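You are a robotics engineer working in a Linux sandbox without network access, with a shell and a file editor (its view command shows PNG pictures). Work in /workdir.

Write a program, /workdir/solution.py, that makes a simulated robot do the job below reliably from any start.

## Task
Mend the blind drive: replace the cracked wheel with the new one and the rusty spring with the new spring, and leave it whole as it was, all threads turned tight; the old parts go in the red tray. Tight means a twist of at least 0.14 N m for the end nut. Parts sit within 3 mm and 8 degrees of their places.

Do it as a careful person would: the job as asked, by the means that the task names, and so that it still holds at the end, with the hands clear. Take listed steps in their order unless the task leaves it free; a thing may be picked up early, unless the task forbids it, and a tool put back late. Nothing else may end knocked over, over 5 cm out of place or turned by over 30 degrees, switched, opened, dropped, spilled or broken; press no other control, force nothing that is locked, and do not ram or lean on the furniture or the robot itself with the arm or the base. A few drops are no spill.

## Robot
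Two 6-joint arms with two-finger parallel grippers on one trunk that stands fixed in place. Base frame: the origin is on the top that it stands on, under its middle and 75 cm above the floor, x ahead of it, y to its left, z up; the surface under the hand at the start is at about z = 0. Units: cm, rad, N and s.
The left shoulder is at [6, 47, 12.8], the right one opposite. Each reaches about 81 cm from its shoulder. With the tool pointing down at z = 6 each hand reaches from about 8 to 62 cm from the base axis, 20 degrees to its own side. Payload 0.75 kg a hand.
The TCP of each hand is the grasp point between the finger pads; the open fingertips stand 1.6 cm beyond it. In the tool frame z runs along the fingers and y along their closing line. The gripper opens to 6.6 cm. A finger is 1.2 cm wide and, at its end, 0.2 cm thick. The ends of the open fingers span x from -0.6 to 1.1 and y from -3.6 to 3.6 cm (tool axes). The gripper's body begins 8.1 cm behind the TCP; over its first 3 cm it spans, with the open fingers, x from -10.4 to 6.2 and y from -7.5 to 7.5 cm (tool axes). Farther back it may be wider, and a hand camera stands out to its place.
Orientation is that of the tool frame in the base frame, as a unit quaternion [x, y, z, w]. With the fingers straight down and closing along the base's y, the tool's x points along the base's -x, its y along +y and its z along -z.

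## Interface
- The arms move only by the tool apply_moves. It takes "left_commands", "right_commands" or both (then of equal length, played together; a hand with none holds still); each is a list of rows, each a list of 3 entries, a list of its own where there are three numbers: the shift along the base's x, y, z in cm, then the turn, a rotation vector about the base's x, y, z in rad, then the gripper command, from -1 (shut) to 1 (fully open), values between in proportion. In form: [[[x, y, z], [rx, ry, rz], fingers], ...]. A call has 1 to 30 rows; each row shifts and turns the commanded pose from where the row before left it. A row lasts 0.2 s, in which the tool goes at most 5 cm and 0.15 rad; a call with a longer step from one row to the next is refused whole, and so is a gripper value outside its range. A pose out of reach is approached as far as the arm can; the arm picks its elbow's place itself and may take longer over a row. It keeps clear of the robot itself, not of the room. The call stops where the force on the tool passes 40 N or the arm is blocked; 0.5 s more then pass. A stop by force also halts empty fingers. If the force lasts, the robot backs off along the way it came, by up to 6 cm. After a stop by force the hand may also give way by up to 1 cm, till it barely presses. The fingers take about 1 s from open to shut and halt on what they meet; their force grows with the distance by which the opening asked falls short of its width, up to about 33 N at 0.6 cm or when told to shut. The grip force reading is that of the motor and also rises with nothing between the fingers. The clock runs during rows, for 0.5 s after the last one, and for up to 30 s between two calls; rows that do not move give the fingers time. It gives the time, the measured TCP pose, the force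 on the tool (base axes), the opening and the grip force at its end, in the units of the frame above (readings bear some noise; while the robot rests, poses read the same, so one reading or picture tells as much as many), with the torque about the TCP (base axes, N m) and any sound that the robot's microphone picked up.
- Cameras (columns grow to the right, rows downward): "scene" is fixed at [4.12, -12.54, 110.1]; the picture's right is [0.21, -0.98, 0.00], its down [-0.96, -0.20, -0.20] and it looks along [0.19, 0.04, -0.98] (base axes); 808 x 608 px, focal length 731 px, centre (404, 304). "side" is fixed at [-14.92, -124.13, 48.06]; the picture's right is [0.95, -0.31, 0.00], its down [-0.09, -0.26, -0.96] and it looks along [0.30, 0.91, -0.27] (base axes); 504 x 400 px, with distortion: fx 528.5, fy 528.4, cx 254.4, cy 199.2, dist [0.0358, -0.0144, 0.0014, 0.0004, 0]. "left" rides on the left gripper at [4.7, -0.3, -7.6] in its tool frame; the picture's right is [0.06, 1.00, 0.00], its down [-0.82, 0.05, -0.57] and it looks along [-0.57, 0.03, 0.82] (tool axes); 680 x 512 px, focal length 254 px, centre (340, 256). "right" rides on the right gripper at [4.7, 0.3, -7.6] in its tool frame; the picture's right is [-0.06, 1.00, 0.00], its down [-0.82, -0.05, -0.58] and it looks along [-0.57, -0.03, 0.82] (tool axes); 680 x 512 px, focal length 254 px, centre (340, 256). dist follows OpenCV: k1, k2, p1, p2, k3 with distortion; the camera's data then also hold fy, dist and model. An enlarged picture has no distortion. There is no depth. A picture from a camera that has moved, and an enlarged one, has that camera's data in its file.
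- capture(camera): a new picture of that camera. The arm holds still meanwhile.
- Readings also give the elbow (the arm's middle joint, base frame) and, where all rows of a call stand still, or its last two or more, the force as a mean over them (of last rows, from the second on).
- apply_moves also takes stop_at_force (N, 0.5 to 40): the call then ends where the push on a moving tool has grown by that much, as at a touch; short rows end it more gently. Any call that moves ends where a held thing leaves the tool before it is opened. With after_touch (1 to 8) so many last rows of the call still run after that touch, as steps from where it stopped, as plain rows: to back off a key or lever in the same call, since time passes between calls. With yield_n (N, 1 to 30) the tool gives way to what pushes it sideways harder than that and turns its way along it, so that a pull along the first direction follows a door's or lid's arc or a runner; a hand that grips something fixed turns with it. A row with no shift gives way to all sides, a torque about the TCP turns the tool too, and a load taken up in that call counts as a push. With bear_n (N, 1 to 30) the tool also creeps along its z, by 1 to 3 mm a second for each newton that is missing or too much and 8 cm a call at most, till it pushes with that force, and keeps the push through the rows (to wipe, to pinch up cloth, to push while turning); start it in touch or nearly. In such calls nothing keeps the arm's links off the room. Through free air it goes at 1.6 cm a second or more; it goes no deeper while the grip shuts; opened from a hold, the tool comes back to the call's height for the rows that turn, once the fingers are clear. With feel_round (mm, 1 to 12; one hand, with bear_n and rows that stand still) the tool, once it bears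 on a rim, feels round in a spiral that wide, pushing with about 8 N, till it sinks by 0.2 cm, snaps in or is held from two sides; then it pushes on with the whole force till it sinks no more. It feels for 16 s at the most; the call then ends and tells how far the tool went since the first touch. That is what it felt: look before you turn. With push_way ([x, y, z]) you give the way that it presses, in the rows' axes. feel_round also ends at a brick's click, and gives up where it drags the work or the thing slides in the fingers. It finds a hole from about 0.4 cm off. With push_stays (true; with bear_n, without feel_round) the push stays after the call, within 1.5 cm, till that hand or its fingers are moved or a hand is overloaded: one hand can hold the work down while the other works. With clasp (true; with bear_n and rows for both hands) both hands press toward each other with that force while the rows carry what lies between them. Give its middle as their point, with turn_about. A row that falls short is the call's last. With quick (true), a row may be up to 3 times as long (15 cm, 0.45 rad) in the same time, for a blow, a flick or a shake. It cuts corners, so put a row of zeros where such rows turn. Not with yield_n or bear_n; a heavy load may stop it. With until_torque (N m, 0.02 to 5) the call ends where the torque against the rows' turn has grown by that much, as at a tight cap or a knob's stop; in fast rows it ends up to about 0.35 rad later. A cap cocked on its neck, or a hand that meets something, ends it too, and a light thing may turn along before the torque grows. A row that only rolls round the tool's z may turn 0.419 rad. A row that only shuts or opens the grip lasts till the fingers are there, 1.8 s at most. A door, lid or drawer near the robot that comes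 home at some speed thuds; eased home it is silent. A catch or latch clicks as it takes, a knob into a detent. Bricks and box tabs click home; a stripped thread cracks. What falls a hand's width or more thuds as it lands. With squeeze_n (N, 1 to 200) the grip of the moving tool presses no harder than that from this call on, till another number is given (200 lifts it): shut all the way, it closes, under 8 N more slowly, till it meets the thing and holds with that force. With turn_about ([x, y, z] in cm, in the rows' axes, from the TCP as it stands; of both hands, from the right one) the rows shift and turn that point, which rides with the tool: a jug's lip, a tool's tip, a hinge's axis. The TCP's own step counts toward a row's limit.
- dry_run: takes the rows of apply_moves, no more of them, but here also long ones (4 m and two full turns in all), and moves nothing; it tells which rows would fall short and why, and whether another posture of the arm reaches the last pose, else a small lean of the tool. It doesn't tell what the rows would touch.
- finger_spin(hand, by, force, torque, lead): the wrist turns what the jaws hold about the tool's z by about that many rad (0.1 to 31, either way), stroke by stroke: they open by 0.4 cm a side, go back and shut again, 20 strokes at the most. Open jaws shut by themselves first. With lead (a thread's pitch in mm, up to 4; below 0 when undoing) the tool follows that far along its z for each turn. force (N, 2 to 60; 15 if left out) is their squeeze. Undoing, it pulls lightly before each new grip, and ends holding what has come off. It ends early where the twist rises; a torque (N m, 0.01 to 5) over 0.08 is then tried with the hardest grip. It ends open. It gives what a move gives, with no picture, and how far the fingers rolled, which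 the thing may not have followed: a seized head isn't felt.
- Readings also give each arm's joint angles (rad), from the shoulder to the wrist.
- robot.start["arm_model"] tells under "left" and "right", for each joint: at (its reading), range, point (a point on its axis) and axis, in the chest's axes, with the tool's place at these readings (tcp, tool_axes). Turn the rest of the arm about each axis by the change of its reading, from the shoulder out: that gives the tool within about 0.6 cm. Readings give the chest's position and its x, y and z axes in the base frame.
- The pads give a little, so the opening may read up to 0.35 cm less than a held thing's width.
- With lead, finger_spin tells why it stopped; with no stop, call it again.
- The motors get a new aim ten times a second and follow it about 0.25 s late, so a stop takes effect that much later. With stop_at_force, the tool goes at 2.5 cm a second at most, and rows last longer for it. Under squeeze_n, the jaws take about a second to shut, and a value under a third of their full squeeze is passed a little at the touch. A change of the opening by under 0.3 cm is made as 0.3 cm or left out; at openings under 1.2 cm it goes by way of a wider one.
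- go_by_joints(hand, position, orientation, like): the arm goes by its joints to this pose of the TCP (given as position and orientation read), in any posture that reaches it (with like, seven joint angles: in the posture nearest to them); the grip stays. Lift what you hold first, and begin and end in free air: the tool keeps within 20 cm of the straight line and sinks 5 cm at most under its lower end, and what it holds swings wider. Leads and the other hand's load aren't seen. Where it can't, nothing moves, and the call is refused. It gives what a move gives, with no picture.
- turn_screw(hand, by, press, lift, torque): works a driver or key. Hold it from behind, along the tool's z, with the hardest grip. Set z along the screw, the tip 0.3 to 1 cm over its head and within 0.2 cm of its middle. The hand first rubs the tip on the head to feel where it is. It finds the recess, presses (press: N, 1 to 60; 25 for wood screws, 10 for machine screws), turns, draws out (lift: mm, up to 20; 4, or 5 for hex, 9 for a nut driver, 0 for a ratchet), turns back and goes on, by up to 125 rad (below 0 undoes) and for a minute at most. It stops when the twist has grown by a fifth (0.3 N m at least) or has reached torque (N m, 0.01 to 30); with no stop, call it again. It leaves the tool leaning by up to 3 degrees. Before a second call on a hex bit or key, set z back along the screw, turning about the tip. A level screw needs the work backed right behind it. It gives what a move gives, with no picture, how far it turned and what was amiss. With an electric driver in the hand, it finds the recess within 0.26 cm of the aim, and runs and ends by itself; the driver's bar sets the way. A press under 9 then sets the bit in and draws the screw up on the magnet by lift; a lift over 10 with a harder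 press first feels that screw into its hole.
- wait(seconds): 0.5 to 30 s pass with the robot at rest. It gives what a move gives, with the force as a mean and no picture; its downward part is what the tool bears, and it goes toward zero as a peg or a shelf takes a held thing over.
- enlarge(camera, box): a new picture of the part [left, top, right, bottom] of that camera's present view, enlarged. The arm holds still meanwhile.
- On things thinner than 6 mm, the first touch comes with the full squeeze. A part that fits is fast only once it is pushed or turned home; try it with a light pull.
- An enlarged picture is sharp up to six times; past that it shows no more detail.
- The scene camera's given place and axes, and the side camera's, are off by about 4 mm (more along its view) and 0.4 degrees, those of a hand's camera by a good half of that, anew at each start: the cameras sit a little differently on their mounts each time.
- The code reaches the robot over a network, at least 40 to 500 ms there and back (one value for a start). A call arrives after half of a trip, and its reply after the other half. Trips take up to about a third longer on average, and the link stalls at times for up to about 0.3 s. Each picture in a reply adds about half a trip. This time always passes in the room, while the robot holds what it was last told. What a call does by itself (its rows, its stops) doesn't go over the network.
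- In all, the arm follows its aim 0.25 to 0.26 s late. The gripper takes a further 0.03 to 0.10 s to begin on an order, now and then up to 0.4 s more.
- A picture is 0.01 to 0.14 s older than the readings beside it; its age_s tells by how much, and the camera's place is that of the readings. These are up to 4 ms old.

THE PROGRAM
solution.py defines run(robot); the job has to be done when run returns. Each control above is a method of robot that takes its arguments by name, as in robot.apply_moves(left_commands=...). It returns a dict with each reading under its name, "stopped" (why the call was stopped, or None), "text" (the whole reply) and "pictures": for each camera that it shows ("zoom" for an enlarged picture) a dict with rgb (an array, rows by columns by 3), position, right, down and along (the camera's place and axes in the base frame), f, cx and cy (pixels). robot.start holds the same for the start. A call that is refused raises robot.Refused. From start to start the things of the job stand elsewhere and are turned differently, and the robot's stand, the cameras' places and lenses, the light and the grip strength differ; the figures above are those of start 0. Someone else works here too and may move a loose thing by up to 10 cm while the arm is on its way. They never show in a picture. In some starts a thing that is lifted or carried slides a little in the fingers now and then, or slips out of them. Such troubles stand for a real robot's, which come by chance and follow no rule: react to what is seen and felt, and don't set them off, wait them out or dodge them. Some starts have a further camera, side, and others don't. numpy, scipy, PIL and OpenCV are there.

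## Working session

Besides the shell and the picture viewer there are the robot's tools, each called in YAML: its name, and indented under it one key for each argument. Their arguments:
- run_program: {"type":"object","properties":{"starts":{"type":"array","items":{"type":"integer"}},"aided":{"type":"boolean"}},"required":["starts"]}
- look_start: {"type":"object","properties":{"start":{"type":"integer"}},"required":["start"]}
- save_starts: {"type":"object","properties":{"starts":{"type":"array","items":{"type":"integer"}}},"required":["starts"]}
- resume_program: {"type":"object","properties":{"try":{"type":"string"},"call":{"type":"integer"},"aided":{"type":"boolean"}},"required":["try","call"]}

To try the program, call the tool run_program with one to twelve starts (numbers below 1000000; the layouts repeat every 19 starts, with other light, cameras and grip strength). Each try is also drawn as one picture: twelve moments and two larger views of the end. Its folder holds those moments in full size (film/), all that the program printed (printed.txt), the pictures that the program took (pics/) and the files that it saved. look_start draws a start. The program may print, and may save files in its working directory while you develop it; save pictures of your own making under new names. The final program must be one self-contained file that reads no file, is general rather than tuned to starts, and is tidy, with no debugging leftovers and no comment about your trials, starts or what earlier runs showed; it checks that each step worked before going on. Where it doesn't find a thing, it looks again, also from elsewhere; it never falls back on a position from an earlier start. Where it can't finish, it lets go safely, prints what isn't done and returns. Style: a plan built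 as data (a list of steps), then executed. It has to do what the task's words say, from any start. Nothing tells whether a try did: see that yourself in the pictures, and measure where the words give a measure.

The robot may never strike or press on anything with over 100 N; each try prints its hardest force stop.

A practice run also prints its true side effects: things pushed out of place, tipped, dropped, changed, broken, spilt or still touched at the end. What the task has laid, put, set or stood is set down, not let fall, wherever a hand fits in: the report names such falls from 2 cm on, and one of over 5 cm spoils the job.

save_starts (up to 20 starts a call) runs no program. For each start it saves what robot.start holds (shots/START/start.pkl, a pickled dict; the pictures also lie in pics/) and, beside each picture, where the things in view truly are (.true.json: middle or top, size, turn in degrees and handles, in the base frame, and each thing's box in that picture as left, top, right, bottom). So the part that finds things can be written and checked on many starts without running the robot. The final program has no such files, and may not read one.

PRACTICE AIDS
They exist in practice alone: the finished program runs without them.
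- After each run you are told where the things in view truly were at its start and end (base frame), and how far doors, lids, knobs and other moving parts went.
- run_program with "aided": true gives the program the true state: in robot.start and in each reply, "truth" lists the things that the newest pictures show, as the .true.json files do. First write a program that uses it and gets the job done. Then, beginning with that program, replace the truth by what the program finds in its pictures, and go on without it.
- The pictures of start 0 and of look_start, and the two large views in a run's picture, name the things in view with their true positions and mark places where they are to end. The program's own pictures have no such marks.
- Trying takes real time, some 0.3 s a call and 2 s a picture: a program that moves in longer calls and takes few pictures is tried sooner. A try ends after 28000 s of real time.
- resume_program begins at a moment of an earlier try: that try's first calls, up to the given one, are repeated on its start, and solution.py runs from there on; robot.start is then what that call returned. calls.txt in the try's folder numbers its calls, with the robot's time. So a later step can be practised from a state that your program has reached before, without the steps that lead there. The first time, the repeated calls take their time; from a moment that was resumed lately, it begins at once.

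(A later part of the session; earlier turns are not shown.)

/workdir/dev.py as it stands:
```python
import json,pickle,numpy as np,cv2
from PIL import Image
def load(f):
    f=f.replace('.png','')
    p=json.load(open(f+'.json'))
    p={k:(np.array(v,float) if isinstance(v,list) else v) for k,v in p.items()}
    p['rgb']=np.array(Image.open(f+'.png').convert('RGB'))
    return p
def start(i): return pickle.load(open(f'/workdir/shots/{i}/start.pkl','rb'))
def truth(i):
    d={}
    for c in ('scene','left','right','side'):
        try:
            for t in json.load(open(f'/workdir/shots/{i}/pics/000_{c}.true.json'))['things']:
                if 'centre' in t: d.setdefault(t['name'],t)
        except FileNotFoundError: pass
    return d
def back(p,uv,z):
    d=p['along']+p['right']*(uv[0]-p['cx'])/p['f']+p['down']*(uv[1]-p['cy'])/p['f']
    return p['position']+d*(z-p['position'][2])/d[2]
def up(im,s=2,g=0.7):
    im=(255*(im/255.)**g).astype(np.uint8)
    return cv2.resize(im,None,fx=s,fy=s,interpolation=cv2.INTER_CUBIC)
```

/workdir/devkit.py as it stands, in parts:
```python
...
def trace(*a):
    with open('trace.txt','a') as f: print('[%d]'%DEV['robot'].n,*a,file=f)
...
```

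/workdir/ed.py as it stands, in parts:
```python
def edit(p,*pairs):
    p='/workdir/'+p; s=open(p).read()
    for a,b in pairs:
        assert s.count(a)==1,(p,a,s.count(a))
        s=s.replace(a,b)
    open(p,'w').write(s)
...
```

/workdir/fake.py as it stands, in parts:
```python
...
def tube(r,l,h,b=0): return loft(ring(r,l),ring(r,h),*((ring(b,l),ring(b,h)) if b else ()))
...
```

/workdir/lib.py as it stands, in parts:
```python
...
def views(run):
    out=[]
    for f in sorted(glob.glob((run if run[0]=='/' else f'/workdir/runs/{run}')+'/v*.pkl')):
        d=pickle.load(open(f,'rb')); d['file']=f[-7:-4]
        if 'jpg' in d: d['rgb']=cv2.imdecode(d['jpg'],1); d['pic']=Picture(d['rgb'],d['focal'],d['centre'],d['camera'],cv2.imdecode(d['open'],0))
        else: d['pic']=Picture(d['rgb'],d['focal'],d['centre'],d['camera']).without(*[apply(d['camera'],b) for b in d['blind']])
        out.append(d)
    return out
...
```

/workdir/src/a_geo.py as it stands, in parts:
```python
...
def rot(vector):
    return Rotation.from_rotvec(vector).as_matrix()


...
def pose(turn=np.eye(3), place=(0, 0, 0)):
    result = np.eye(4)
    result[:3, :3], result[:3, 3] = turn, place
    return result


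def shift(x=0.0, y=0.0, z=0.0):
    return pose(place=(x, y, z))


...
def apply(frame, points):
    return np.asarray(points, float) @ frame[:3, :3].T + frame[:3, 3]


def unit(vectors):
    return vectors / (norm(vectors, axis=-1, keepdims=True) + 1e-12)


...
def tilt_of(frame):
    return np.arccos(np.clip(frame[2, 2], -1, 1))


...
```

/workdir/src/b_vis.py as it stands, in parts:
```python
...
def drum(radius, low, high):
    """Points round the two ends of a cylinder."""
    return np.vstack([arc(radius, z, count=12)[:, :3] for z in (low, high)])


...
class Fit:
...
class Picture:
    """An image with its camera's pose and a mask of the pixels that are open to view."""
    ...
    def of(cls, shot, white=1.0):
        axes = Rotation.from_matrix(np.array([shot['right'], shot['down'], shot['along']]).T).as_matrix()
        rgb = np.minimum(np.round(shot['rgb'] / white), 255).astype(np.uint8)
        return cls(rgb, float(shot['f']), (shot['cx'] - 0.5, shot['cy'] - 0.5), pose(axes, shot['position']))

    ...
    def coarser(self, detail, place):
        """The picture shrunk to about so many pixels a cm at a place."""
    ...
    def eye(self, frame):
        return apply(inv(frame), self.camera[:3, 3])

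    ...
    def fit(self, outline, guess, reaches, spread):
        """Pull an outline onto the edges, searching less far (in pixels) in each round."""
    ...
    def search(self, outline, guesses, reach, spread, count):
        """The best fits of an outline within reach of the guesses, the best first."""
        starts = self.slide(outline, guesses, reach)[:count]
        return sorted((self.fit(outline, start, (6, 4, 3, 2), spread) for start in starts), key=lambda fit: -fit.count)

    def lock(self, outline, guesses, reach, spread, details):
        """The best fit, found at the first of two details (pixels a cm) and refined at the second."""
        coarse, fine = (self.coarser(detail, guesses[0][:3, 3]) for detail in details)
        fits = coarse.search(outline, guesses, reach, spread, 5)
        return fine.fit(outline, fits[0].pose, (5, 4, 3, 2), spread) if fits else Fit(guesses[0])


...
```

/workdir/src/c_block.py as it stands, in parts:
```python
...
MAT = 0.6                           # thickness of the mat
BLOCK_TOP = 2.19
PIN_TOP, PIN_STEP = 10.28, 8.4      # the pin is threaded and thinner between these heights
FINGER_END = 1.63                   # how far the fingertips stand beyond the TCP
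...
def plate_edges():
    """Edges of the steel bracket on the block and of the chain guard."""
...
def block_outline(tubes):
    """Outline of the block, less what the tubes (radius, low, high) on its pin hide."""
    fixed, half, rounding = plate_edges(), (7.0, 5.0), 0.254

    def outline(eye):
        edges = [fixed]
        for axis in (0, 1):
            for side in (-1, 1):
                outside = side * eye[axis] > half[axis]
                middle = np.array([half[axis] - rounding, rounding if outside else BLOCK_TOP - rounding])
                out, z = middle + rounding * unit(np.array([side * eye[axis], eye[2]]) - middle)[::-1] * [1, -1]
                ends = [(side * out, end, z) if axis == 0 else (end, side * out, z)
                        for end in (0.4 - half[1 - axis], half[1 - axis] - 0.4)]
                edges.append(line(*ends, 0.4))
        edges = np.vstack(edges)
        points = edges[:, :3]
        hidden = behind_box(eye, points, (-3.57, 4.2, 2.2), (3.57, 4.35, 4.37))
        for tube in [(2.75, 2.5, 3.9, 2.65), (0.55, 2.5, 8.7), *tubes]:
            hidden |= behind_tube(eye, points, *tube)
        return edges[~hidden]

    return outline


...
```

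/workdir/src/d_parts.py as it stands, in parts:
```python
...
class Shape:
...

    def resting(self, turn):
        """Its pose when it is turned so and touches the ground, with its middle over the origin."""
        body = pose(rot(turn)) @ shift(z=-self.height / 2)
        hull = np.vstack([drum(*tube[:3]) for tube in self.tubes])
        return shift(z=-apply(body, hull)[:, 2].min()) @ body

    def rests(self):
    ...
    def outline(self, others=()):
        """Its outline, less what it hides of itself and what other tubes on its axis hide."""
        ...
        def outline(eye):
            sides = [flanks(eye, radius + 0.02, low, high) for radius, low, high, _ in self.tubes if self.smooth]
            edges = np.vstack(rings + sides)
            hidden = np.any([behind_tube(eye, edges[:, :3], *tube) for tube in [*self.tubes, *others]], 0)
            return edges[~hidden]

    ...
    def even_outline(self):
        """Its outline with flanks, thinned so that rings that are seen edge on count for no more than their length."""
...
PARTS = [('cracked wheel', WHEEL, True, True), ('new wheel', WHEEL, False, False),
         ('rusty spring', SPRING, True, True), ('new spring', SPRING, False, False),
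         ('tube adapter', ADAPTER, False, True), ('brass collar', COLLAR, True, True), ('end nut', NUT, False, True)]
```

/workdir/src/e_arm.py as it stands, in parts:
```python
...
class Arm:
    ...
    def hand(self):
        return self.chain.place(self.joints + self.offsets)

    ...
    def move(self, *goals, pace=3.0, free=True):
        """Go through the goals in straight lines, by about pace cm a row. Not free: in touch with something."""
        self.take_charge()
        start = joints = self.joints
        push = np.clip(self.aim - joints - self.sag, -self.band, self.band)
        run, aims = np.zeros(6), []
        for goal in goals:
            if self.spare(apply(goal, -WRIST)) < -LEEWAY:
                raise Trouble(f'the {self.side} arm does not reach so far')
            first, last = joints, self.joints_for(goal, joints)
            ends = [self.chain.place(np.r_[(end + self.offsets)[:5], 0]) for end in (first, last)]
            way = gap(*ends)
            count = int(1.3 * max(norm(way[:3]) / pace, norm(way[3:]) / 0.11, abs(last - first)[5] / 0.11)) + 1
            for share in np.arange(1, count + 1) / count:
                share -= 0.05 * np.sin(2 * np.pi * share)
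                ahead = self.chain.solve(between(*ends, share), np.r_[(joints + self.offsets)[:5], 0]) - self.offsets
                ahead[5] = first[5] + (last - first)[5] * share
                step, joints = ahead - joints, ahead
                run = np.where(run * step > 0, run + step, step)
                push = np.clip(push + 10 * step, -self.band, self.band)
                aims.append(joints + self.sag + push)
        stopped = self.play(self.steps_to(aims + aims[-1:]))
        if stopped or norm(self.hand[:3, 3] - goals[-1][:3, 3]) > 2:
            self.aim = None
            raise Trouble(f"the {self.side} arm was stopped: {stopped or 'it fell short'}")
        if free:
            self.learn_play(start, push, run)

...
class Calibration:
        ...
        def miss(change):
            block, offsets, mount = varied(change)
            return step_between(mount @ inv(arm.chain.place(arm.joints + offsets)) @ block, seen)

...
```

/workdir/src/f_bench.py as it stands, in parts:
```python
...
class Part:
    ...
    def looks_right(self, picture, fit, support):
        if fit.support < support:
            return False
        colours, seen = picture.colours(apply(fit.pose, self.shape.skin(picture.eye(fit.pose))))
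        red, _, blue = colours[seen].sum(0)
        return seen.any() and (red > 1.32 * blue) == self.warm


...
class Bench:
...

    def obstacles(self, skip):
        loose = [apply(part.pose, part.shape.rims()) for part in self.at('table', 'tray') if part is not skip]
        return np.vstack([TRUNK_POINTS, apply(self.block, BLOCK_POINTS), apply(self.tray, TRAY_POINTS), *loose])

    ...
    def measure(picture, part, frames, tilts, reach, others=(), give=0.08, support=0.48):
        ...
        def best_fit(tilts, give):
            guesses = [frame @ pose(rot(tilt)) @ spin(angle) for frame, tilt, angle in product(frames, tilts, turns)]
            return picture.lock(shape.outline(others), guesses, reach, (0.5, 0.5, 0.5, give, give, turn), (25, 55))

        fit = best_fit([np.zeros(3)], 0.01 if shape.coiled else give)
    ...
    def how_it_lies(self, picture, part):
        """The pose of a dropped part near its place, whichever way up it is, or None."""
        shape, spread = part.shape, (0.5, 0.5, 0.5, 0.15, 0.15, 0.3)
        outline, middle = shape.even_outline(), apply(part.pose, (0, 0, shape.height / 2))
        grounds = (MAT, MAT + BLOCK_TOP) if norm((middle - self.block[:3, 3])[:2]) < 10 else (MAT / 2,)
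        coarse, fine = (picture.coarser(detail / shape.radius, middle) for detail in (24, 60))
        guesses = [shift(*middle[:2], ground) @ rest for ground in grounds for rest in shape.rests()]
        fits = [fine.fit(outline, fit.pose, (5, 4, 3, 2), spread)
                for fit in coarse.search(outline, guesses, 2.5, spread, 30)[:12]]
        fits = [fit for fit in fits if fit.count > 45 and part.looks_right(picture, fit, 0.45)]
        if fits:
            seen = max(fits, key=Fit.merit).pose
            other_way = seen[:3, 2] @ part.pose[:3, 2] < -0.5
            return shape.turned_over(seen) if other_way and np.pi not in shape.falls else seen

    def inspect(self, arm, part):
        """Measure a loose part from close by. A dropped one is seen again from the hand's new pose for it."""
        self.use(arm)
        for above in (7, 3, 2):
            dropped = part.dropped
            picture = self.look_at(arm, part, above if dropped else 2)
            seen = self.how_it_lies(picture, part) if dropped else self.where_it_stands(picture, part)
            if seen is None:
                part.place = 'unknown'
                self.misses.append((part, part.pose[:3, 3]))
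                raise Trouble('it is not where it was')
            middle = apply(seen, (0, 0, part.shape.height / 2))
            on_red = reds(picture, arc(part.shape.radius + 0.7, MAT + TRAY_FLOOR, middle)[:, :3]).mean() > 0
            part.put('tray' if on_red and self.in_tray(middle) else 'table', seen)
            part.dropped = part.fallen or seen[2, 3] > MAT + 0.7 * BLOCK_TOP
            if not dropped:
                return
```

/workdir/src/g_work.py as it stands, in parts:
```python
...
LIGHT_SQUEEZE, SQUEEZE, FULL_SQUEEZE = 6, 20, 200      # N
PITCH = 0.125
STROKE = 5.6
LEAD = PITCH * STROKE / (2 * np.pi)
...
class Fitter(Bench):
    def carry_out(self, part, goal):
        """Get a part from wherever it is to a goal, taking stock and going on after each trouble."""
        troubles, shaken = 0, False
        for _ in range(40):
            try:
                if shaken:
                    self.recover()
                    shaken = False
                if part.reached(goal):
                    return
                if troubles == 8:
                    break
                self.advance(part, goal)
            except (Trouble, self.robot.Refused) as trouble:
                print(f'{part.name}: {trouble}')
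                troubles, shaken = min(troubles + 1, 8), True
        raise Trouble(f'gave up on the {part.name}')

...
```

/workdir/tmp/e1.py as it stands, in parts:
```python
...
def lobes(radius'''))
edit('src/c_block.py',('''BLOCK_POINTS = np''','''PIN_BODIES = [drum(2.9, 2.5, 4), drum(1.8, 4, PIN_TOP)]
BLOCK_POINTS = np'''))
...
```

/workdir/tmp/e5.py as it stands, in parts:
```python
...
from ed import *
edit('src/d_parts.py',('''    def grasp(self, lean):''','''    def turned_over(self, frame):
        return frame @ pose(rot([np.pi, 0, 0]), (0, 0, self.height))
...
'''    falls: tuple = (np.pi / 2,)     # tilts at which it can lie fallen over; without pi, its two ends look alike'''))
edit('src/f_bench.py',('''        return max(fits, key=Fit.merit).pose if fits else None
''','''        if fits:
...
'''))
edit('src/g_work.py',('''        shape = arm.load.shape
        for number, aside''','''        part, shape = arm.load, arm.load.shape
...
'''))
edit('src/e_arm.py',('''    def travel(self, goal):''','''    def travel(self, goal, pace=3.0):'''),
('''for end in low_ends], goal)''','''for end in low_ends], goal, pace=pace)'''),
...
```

View /workdir/tmp/a.png

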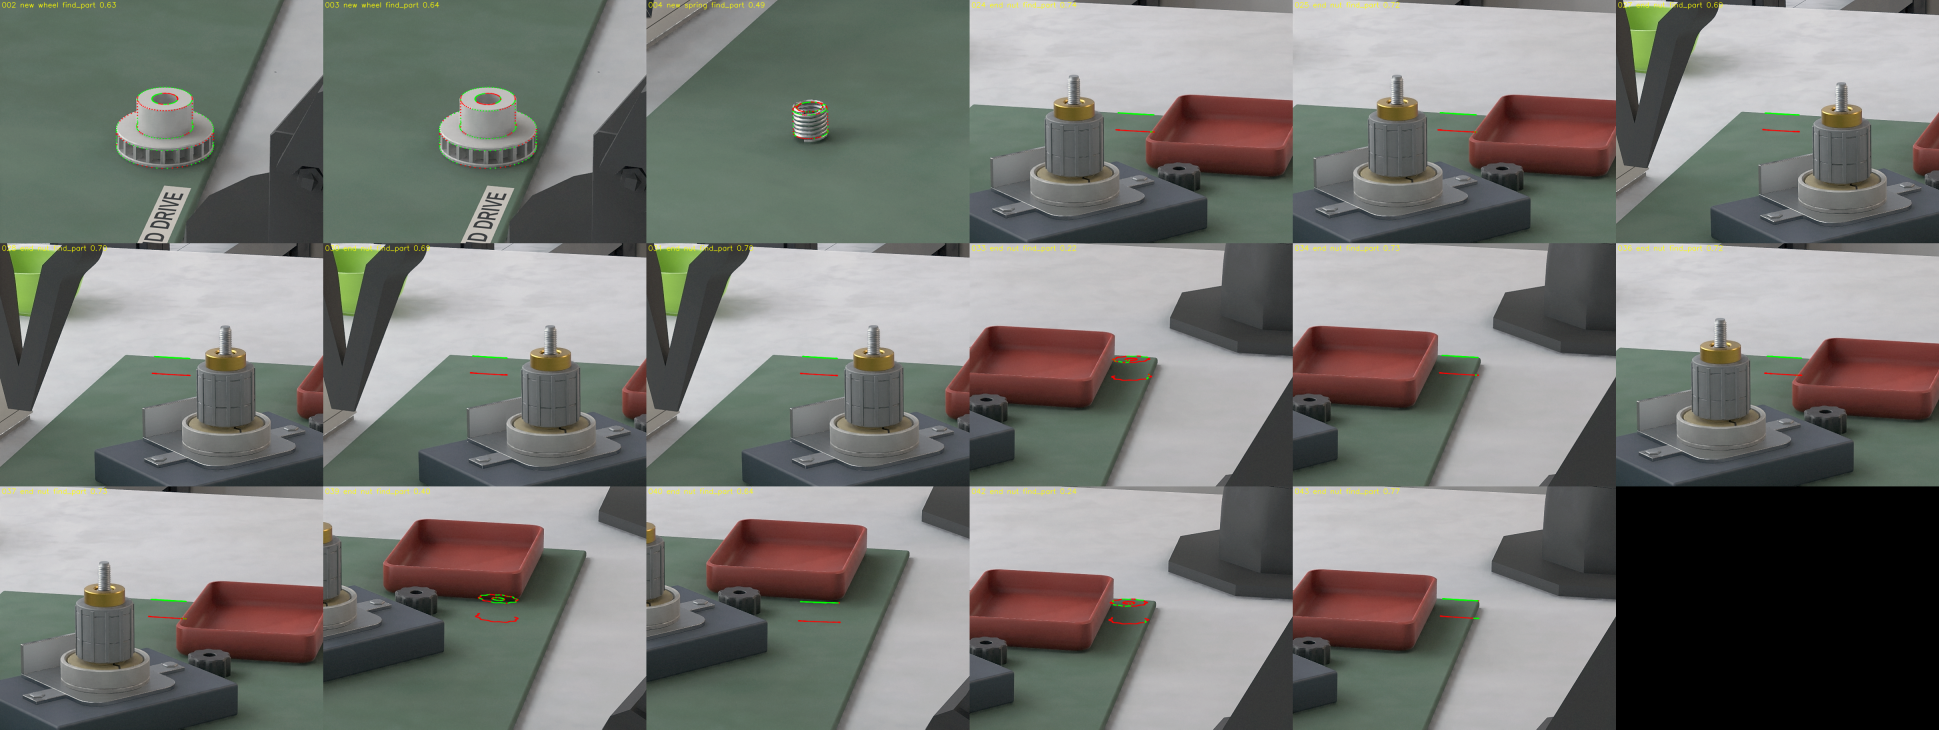

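```bash
cd /workdir && cat > tmp/miss.py <<'EOF'
import glob,re,numpy as np
R=[]
for f in sorted(glob.glob('/workdir/runs/02[1-9]*/trace.txt')+glob.glob('/workdir/runs/03*/trace.txt')+glob.glob('/workdir/runs/019*/trace.txt')):
    for l in open(f):
        m=re.search(r'move \[([^\]]*)\] (touch)? *miss \[([^\]]*)\] F \[([^\]]*)\]',l)
        if m and not m[2]:
            g=np.array(m[1].split(),float); d=np.array(m[3].split(),float); F=np.array(m[4].split(),float)
            R.append((d[2],np.linalg.norm(d[:3]),F[2],f.split('/')[3],l[:130].strip()))
print(len(R))
for r in sorted(R,key=lambda r:-r[0])[:22]: print(r[3],r[4])
print()
for r in [r for r in sorted(R,key=lambda r:-r[1]) if '9501' not in r[3]][:8]: print(r[3],r[4])
print()
for r in [r for r in sorted(R,key=lambda r:-r[2]) if '9501' not in r[3]][:8]: print(r[3],r[4])
EOF
python3 tmp/miss.py
cat > tmp/lies.py <<'EOF'
import sys; sys.path.insert(0,'/workdir')
from lib import *
SH={n:s for n,s,_,_ in PARTS}
for run in sys.argv[1:]:
    for v in views(run):
        if v['tag'].startswith('lies') and v['support']:
            sh=SH[v['tag'][5:]]; mid=apply(v['pose'],(0,0,sh.height/2)); f=v['pic'].coarser(60/sh.radius,mid).fit(sh.even_outline(),v['pose'],(2,),(.5,.5,.5,.15,.15,.3))
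            low=apply(v['pose'],np.vstack([drum(*t[:3]) for t in sh.tubes]))[:,2].min()
            print(run,v['file'],v['tag'],'%.2f %d'%(f.support,f.count),mid.round(1),'low %.2f tilt %.0f'%(low,np.degrees(tilt_of(v['pose']))))
EOF
python3 tmp/lies.py 029_start7617 030_start7617 031_start9501 031_start9503 031_start9507
```

```text
7764
029_start7617 [459] l move [38.6  19.66  6.32]  miss [-65.5 -12.2  98.9 -22.   10.8 -23.8] F [-4.  4. -0.] open 4.57
031_start9507 [113] l move [24.11 28.71  6.96]  miss [ 3.1 -6.3 96.8 -0.5 -0.7 -0.4] F [-2.  2. -2.] open 0.0
031_start9501 [185] l move [35.39 14.81  3.04]  miss [ 7.  -3.5 23.8 -2.5 -2.   0.9] F [-2.  3.  6.] open 4.9
027_start7617 [328] l move [34.24 11.3   4.38]  miss [-11.9 -11.9  21.8  -2.1   0.1  -1.4] F [-10.   6.  34.] open 3.15
031_start9501 [217] l move [36.19 13.92  2.66]  miss [ 5.  -4.  20.9 -1.9 -2.2  0.8] F [-4.  4.  4.] open 4.82
031_start9501 [200] l move [37.23 13.95  3.32]  miss [-0.2 -1.9 20.5 -1.4 -0.2 -0.6] F [-9. 13. 34.] open 4.75
031_start9501 [184] l move [35.39 14.81  3.64]  miss [ 4.1 -1.4 17.9 -1.4 -1.5  1. ] F [-9. 12. 23.] open 4.78
031_start9501 [216] l move [36.19 13.92  2.96]  miss [ 5.2 -4.8 17.4 -2.  -1.9  0.5] F [-12.  15.  32.] open 4.69
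031_start9501 [199] l move [37.23 13.95  3.92]  miss [-0.3 -1.4 15.  -0.9 -0.2 -0.6] F [-4.  4. 19.] open 4.82
031_start9501 [215] l move [36.19 13.92  3.56]  miss [ 0.  -0.3 12.9 -0.7 -0.7  0.2] F [-10.  11.  20.] open 4.7
025_start7613 [169] l move [27.75 43.7  21.  ]  miss [-1.5  2.6 10.3 -0.3 -1.8 -0.2] F [-0.  0. -2.] open 6.55
025_start7607 [167] l move [27.76 43.71 21.  ]  miss [-1.5  2.8  9.9  0.  -1.6 -0.4] F [ 2. -1.  2.] open 6.57
025_start7615 [185] r move [ 20.27 -24.31  21.  ]  miss [ 0.5 -0.   9.4  1.2 -0.4 -0.4] F [-0.  2.  0.] open 1.69
021_start5007 [241] r move [24.59 -9.11 16.36]  miss [ 1.7  3.2  9.3  1.3 -0.7 -0.2] F [2. 6. 1.] open 2.67
025_start7607 [221] l move [27.76 43.71 21.  ]  miss [-1.8  3.5  9.  -0.1 -1.9 -0.2] F [ 2. -1.  2.] open 6.6
025_start7618 [168] l move [27.77 43.71 21.  ]  miss [ 0.7  0.4  8.8 -0.2 -1.2 -0.4] F [ 0.  0. -2.] open 6.59
025_start7604 [272] r move [ 27.74 -43.72  21.  ]  miss [-0.8 -0.7  8.7  0.1 -1.2 -0. ] F [ 1. -0. -2.] open 6.6
021_start5002 [238] r move [27.53 -4.28 16.67]  miss [ 3.2  1.7  8.6  0.8 -0.5 -0.2] F [4. 7. 1.] open 2.7
025_start7617 [167] l move [27.77 43.69 21.  ]  miss [-4.8  1.6  8.6 -0.2 -1.5  0.5] F [ 2. -1.  0.] open 6.6
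019_start204 [316] r move [ 24.96 -26.53  21.  ]  miss [-0.9 -2.   8.2  1.1 -1.   0. ] F [3. 3. 2.] open 2.66
021_start5000 [224] l move [37.62 -0.51  7.  ]  miss [-1.1 -3.7  8.2 -0.6 -0.2 -0.1] F [-6.  8. -1.] open 6.56
025_start7614 [168] l move [27.77 43.7  21.  ]  miss [-1.2  2.3  8.1 -0.1 -1.5 -0. ] F [-1.  1. -3.] open 6.58

021_start4999 [265] l move [35.55 11.22 16.34]  miss [-109.4  240.1   -0.6   -0.    -0.3   28.7] F [1. 0. 0.] open 0.0
029_start7617 [459] l move [38.6  19.66  6.32]  miss [-65.5 -12.2  98.9 -22.   10.8 -23.8] F [-4.  4. -0.] open 4.57
021_start5008 [407] l move [37.65  9.26 16.34]  miss [-106.    54.2   -1.1    0.    -0.1  -34.8] F [-0.  1.  0.] open 0.0
031_start9507 [113] l move [24.11 28.71  6.96]  miss [ 3.1 -6.3 96.8 -0.5 -0.7 -0.4] F [-2.  2. -2.] open 0.0
021_start4999 [428] l move [35.57 11.2  16.42]  miss [-39.9   7.    1.4   0.    0.1 -26.5] F [ 1. -2.  0.] open 0.0
027_start7617 [328] l move [34.24 11.3   4.38]  miss [-11.9 -11.9  21.8  -2.1   0.1  -1.4] F [-10.   6.  34.] open 3.15
019_start204 [481] l move [21.28 -8.21  7.  ]  miss [  5.8   1.4 -18.6   1.5   0.1  -0.1] F [ 1. -1.  1.] open 6.61
021_start5000 [294] r move [37.02  0.31  7.  ]  miss [  0.2  -2.1 -17.1  -1.4   0.9  -0.1] F [-2. -5.  0.] open 6.56

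027_start7617 [328] l move [34.24 11.3   4.38]  miss [-11.9 -11.9  21.8  -2.1   0.1  -1.4] F [-10.   6.  34.] open 3.15
027_start7617 [326] l move [34.  11.3  7. ]  miss [-1.2  0.9 -4.1  0.8  0.6  0. ] F [ 0.  0. 11.] open 6.58
025_start7604 [301] r move [23.34  6.97  2.05]  miss [ 0.1  0.2  1.6  0.1  0.1 -0.2] F [1. 2. 7.] open 3.06
025_start7612 [321] r move [ 12.95 -22.58   1.68]  miss [ 0.6  1.  -0.  -0.2 -0.2  0.3] F [ 0. -0.  7.] open 3.07
025_start7604 [365] r move [38.13 -3.46  2.07]  miss [-0.4 -0.1  0.3 -0.1 -0.   0.1] F [-1. -2.  6.] open 3.13
021_start5002 [232] r move [19.44  7.94  3.56]  miss [-1.  -1.  -3.2 -0.1  0.1  0. ] F [2. 7. 5.] open 4.21
021_start4997 [446] l move [35.86 16.22 14.11]  miss [-0.7  0.4  0.3  0.1  0.1  0.1] F [-0. -1.  4.] open 6.55
021_start5001 [175] r move [25.56 -6.74  6.23]  miss [ 0.8 -0.4 -0.2  0.1 -0.3 -0.3] F [0. 0. 4.] open 4.19
029_start7617 009 lies tube adapter 0.70 57 [23.1 13.3  1.4] low -0.36 tilt 92
029_start7617 010 lies tube adapter 0.86 73 [24.1 12.7  4.8] low 2.87 tilt 99
029_start7617 011 lies tube adapter 0.83 115 [24.1 12.9  4.6] low 2.70 tilt 97
029_start7617 012 lies tube adapter 0.67 87 [38.9  7.   2.3] low 0.57 tilt 0
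029_start7617 019 lies new wheel 0.76 121 [ 7.9 12.8  2.3] low -0.03 tilt 87
029_start7617 020 lies new wheel 0.77 120 [ 7.9 12.7  2.3] low -0.01 tilt 88
029_start7617 021 lies new wheel 0.77 120 [ 7.9 12.7  2.4] low 0.02 tilt 88
029_start7617 022 lies new wheel 0.87 138 [28.4 22.4  1.8] low 0.51 tilt 0
030_start7617 012 lies new spring 0.61 89 [34.2 11.3  1.4] low 0.64 tilt 1
030_start7617 030 lies tube adapter 0.76 100 [24.1 12.9  4.6] low 2.71 tilt 96
030_start7617 031 lies tube adapter 0.72 98 [24.1 12.9  4.6] low 2.76 tilt 96
030_start7617 032 lies tube adapter 0.68 97 [24.1 12.9  4.6] low 2.75 tilt 96
030_start7617 033 lies tube adapter 0.76 96 [39.4 15.8  2.3] low 0.53 tilt 0
030_start7617 060 lies end nut 0.62 89 [17.7  6.1  1.5] low 0.78 tilt 1
031_start9501 026 lies end nut 0.76 109 [36.3 24.1  1.3] low 0.55 tilt 4
031_start9501 043 lies tube adapter 0.71 75 [36.1 15.3  3.3] low 1.46 tilt 96
031_start9501 044 lies tube adapter 0.67 54 [35.6 14.9  2.1] low 0.41 tilt 90
031_start9501 045 lies tube adapter 0.70 56 [36.  14.8  2.1] low 0.22 tilt 95
031_start9501 046 lies tube adapter 0.57 45 [39.3 14.   4.4] low 2.70 tilt 89
031_start9501 047 lies tube adapter 0.80 72 [36.8 14.1  2.4] low 0.61 tilt 92
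031_start9501 048 lies tube adapter 0.78 83 [36.8 14.   2.2] low 0.36 tilt 94
031_start9501 049 lies tube adapter 0.62 53 [36.8 13.9  1.9] low 0.13 tilt 94
031_start9501 050 lies tube adapter 0.66 54 [36.3 14.   2.2] low 0.47 tilt 90
031_start9501 051 lies tube adapter 0.67 56 [36.8 13.9  2. ] low 0.21 tilt 92
031_start9503 028 lies end nut 0.79 114 [ 21.3 -12.4   1.3] low 0.56 tilt 1
031_start9503 038 lies brass collar 0.82 140 [ 33.9 -22.1   1. ] low 0.62 tilt 0
031_start9503 052 lies rusty spring 0.63 91 [ 23.3 -17.1   1.4] low 0.65 tilt 0
031_start9503 083 lies new spring 0.77 109 [26.4 16.6  1.3] low 0.54 tilt 1
031_start9503 095 lies tube adapter 0.75 100 [ 35.5 -31.7   2.2] low 0.48 tilt 89
031_start9503 096 lies tube adapter 0.82 117 [ 35.5 -31.6   2.3] low 0.53 tilt 89
031_start9503 097 lies tube adapter 0.81 116 [ 35.6 -31.7   2.2] low 0.51 tilt 89
031_start9503 098 lies tube adapter 0.74 94 [ 35.8 -14.8   2.3] low 0.59 tilt 0
031_start9507 033 lies brass collar 0.77 137 [26.1 25.2  0.9] low 0.56 tilt 0
031_start9507 060 lies cracked wheel 0.82 63 [28.8 -3.8  1.6] low 0.26 tilt 178
031_start9507 061 lies cracked wheel 0.80 70 [28.8 -3.8  1.6] low 0.29 tilt 179
031_start9507 062 lies cracked wheel 0.81 72 [28.8 -3.8  1.5] low 0.22 tilt 179
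031_start9507 063 lies cracked wheel 0.65 53 [ 28.2 -32.3   2. ] low -0.27 tilt 94
031_start9507 064 lies cracked wheel 0.74 54 [ 28.1 -32.3   2.2] low -0.11 tilt 94
031_start9507 065 lies cracked wheel 0.64 52 [ 28.1 -32.3   2.1] low -0.18 tilt 94
031_start9507 066 lies cracked wheel 0.75 54 [ 28.2 -32.3   2. ] low -0.24 tilt 94
031_start9507 067 lies cracked wheel 0.71 51 [ 28.1 -32.3   2.2] low -0.09 tilt 95
031_start9507 068 lies cracked wheel 0.71 60 [ 28.1 -32.4   1.8] low -0.49 tilt 92
031_start9507 069 lies cracked wheel 0.82 124 [ 37.9 -19.5   1.8] low 0.51 tilt 0
031_start9507 079 lies new wheel 0.66 55 [20.5  9.4  2.1] low 0.21 tilt 118
031_start9507 080 lies new wheel 0.66 64 [20.5  9.4  2.2] low 0.29 tilt 120
031_start9507 081 lies new wheel 0.66 50 [20.4  9.3  2.1] low 0.32 tilt 127
031_start9507 082 lies new wheel 0.93 150 [14.6 29.3  1.3] low -0.00 tilt 0
031_start9507 097 lies new spring 0.69 101 [33.8 22.7  1.3] low 0.57 tilt 1
```

```bash
cd /workdir && cat > tmp/e6.py <<'EOF'
import sys; sys.path.insert(0,'/workdir')
from ed import *
edit('src/e_arm.py',('''        if stopped or norm(self.hand[:3, 3] - goals[-1][:3, 3]) > 2:
''','''        miss = (self.hand - goals[-1])[:3, 3]
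        if stopped or norm(miss) > 3 or (free and miss[2] > 1.1 and self.upthrust > 10):
'''))
edit('src/d_parts.py',('''    def resting(self, turn):
        """Its pose when it is turned so and touches the ground, with its middle over the origin."""
        body = pose(rot(turn)) @ shift(z=-self.height / 2)
        hull = np.vstack([drum(*tube[:3]) for tube in self.tubes])
        return shift(z=-apply(body, hull)[:, 2].min()) @ body
''','''    def middle(self, frame):
        return apply(frame, (0, 0, self.height / 2))

    def lowest(self, frame):
        return min(apply(frame, drum(*tube[:3]))[:, 2].min() for tube in self.tubes)

    def resting(self, turn):
        """Its pose when it is turned so and touches the ground, with its middle over the origin."""
        body = pose(rot(turn)) @ shift(z=-self.height / 2)
        return shift(z=-self.lowest(body)) @ body
'''))
edit('src/c_block.py',('''BLOCK_TOP = 2.19
''','''BLOCK_HALF, BLOCK_TOP = (7.0, 5.0), 2.19
'''),('plate_edges(), (7.0, 5.0), 0.254','plate_edges(), BLOCK_HALF, 0.254'))
edit('src/f_bench.py',('''            return picture.lock(shape.outline(others), guesses, reach, (0.5, 0.5, 0.5, give, give, turn), (25, 55))
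''','''            fit = picture.lock(shape.outline(others), guesses, reach, (0.5, 0.5, 0.5, give, give, turn), (25, 55))
            edge_on = unit(picture.eye(fit.pose))[2] < 0.1      # then its rings would match any straight line
            return Fit(fit.pose) if edge_on else fit
'''),
('''    def obstacles(self, skip):''','''    def lies_firm(self, shape, frame):
        """Tells whether a part at frame would rest on the block or the ground, neither sunk in nor afloat."""
        on_block = (abs(shape.middle(inv(self.block) @ frame)[:2]) < BLOCK_HALF).all()
        return abs(shape.lowest(frame) - (MAT + BLOCK_TOP if on_block else 0.4)) < 1

    def obstacles(self, skip):'''),
('''shape.even_outline(), apply(part.pose, (0, 0, shape.height / 2))''','''shape.even_outline(), shape.middle(part.pose)'''),
('''        fits = [fit for fit in fits if fit.count > 45 and part.looks_right(picture, fit, 0.45)]
''','''        fits = [fit for fit in fits
                if fit.count > 40 and part.looks_right(picture, fit, 0.45) and self.lies_firm(shape, fit.pose)]
'''),
('''            middle = apply(seen, (0, 0, part.shape.height / 2))
''','''            middle = part.shape.middle(seen)
'''))
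edit('src/g_work.py',('range(40):\n            try','range(60):\n            try'),('if troubles == 8:','if troubles >= MOST_TROUBLES:'),('min(troubles + 1, 8), True','troubles + 1, True'),
('PITCH = 0.125\n','MOST_TROUBLES = 12                  # in one step of the plan\nPITCH = 0.125\n'))
EOF
python3 tmp/e6.py; python3 build.py; grep -h "fallen" runs/0{29,30,31}*/trace.txt; cat > tmp/ff.py <<'EOF'
import sys; sys.path.insert(0,'/workdir')
from lib import *
import re,os,builtins
exec(open('/workdir/devkit.py').read().split("MM=np")[0])
def pic(run,n,kind,white):
    d=json.load(open(f'/workdir/runs/{run}/pics/{n:03d}_{kind}.json')); d['rgb']=np.array(Image.open(f'/workdir/runs/{run}/pics/{n:03d}_{kind}.png').convert('RGB')); return Picture.of(d,white)
print(json.load(open('/workdir/runs/031_start9501/pics/170_scene.json')))
EOF
python3 tmp/ff.py; ls runs/029_start7617/pics | tr '\n' ' ' | cut -c1-900
```

```text
[379]    fallen tube adapter [24.43 14.21  2.38] axis [-0.62  0.78 -0.05]
[442]    fallen new wheel [ 7.95 13.05  2.59] axis [ 0.96 -0.29  0.02]
[418]    fallen tube adapter [24.4  14.2   2.49] axis [-0.62  0.78 -0.04]
[174]    fallen tube adapter [36.68 14.55  2.22] axis [-0.02 -1.    0.08]
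[423]    fallen tube adapter [ 36.27 -31.32   2.51] axis [ 0.92 -0.39  0.03]
[258]    fallen cracked wheel [29.17 -2.54  1.79] axis [-0.01 -0.   -1.  ]
[384]    fallen new wheel [20.38 10.87  2.51] axis [ 0.76  0.33 -0.56]
391_scene.json 391_scene.png 392_zoom.json 392_zoom.png 393_zoom.json 393_zoom.png 394_zoom.json 394_zoom.png 395_zoom.json 395_zoom.png 396_zoom.json 396_zoom.png 397_zoom.json 397_zoom.png 398_zoom.json 398_zoom.png 399_zoom.json 399_zoom.png 401_zoom.json 401_zoom.png 403_zoom.json 403_zoom.png 405_zoom.json 405_zoom.png 407_zoom.json 407_zoom.png 409_zoom.json 409_zoom.png 412_zoom.json 412_zoom.png 414_zoom.json 414_zoom.png 416_zoom.json 416_zoom.png 419_zoom.json 419_zoom.png 421_zoom.json 421_zoom.png 423_scene.json 423_scene.png 424_zoom.json 424_zoom.png 425_zoom.json 425_zoom.png 426_zoom.json 426_zoom.png 427_zoom.json 427_zoom.png 430_zoom.json 430_zoom.png 435_zoom.json 435_zoom.png 437_zoom.json 437_zoom.png 444_scene.json 444_scene.png 455_zoom.json 455_zoom.png 457_zoom.json 457_zoom.png 459_zoom.json 459_zoom.png 460_zoom.json 460_zoom.png 461_zoom.json 461_zoom.png 462Traceback (most recent call last):
  File "/workdir/tmp/ff.py", line 7, in <module>
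    print(json.load(open('/workdir/runs/031_start9501/pics/170_scene.json')))
                    ~~~~^^^^^^^^^^^^^^^^^^^^^^^^^^^^^^^^^^^^^^^^^^^^^^^^^^^
FileNotFoundError: [Errno 2] No such file or directory: '/workdir/runs/031_start9501/pics/170_scene.json'
```

```bash
cd /workdir && ls && wc -l src/*.py solution.py && awk 'length>120' solution.py | head
```

```text
arm.py
blk.py
build.py
dev.py
devkit.py
ed.py
ex1.py
ex10.py
ex2.py
ex3.py
ex4.py
ex5.py
ex6.py
ex7.py
ex8.py
ex9.py
fake.py
fake0.py
kin.py
lib.py
mont.py
old
pics
runs
shots
show.py
solution.py
src
start0
tmp
vis.py
   143 src/a_geo.py
   248 src/b_vis.py
    94 src/c_block.py
   122 src/d_parts.py
   281 src/e_arm.py
   419 src/f_bench.py
   300 src/g_work.py
    33 src/h_plan.py
  1654 solution.py
  3294 total
```

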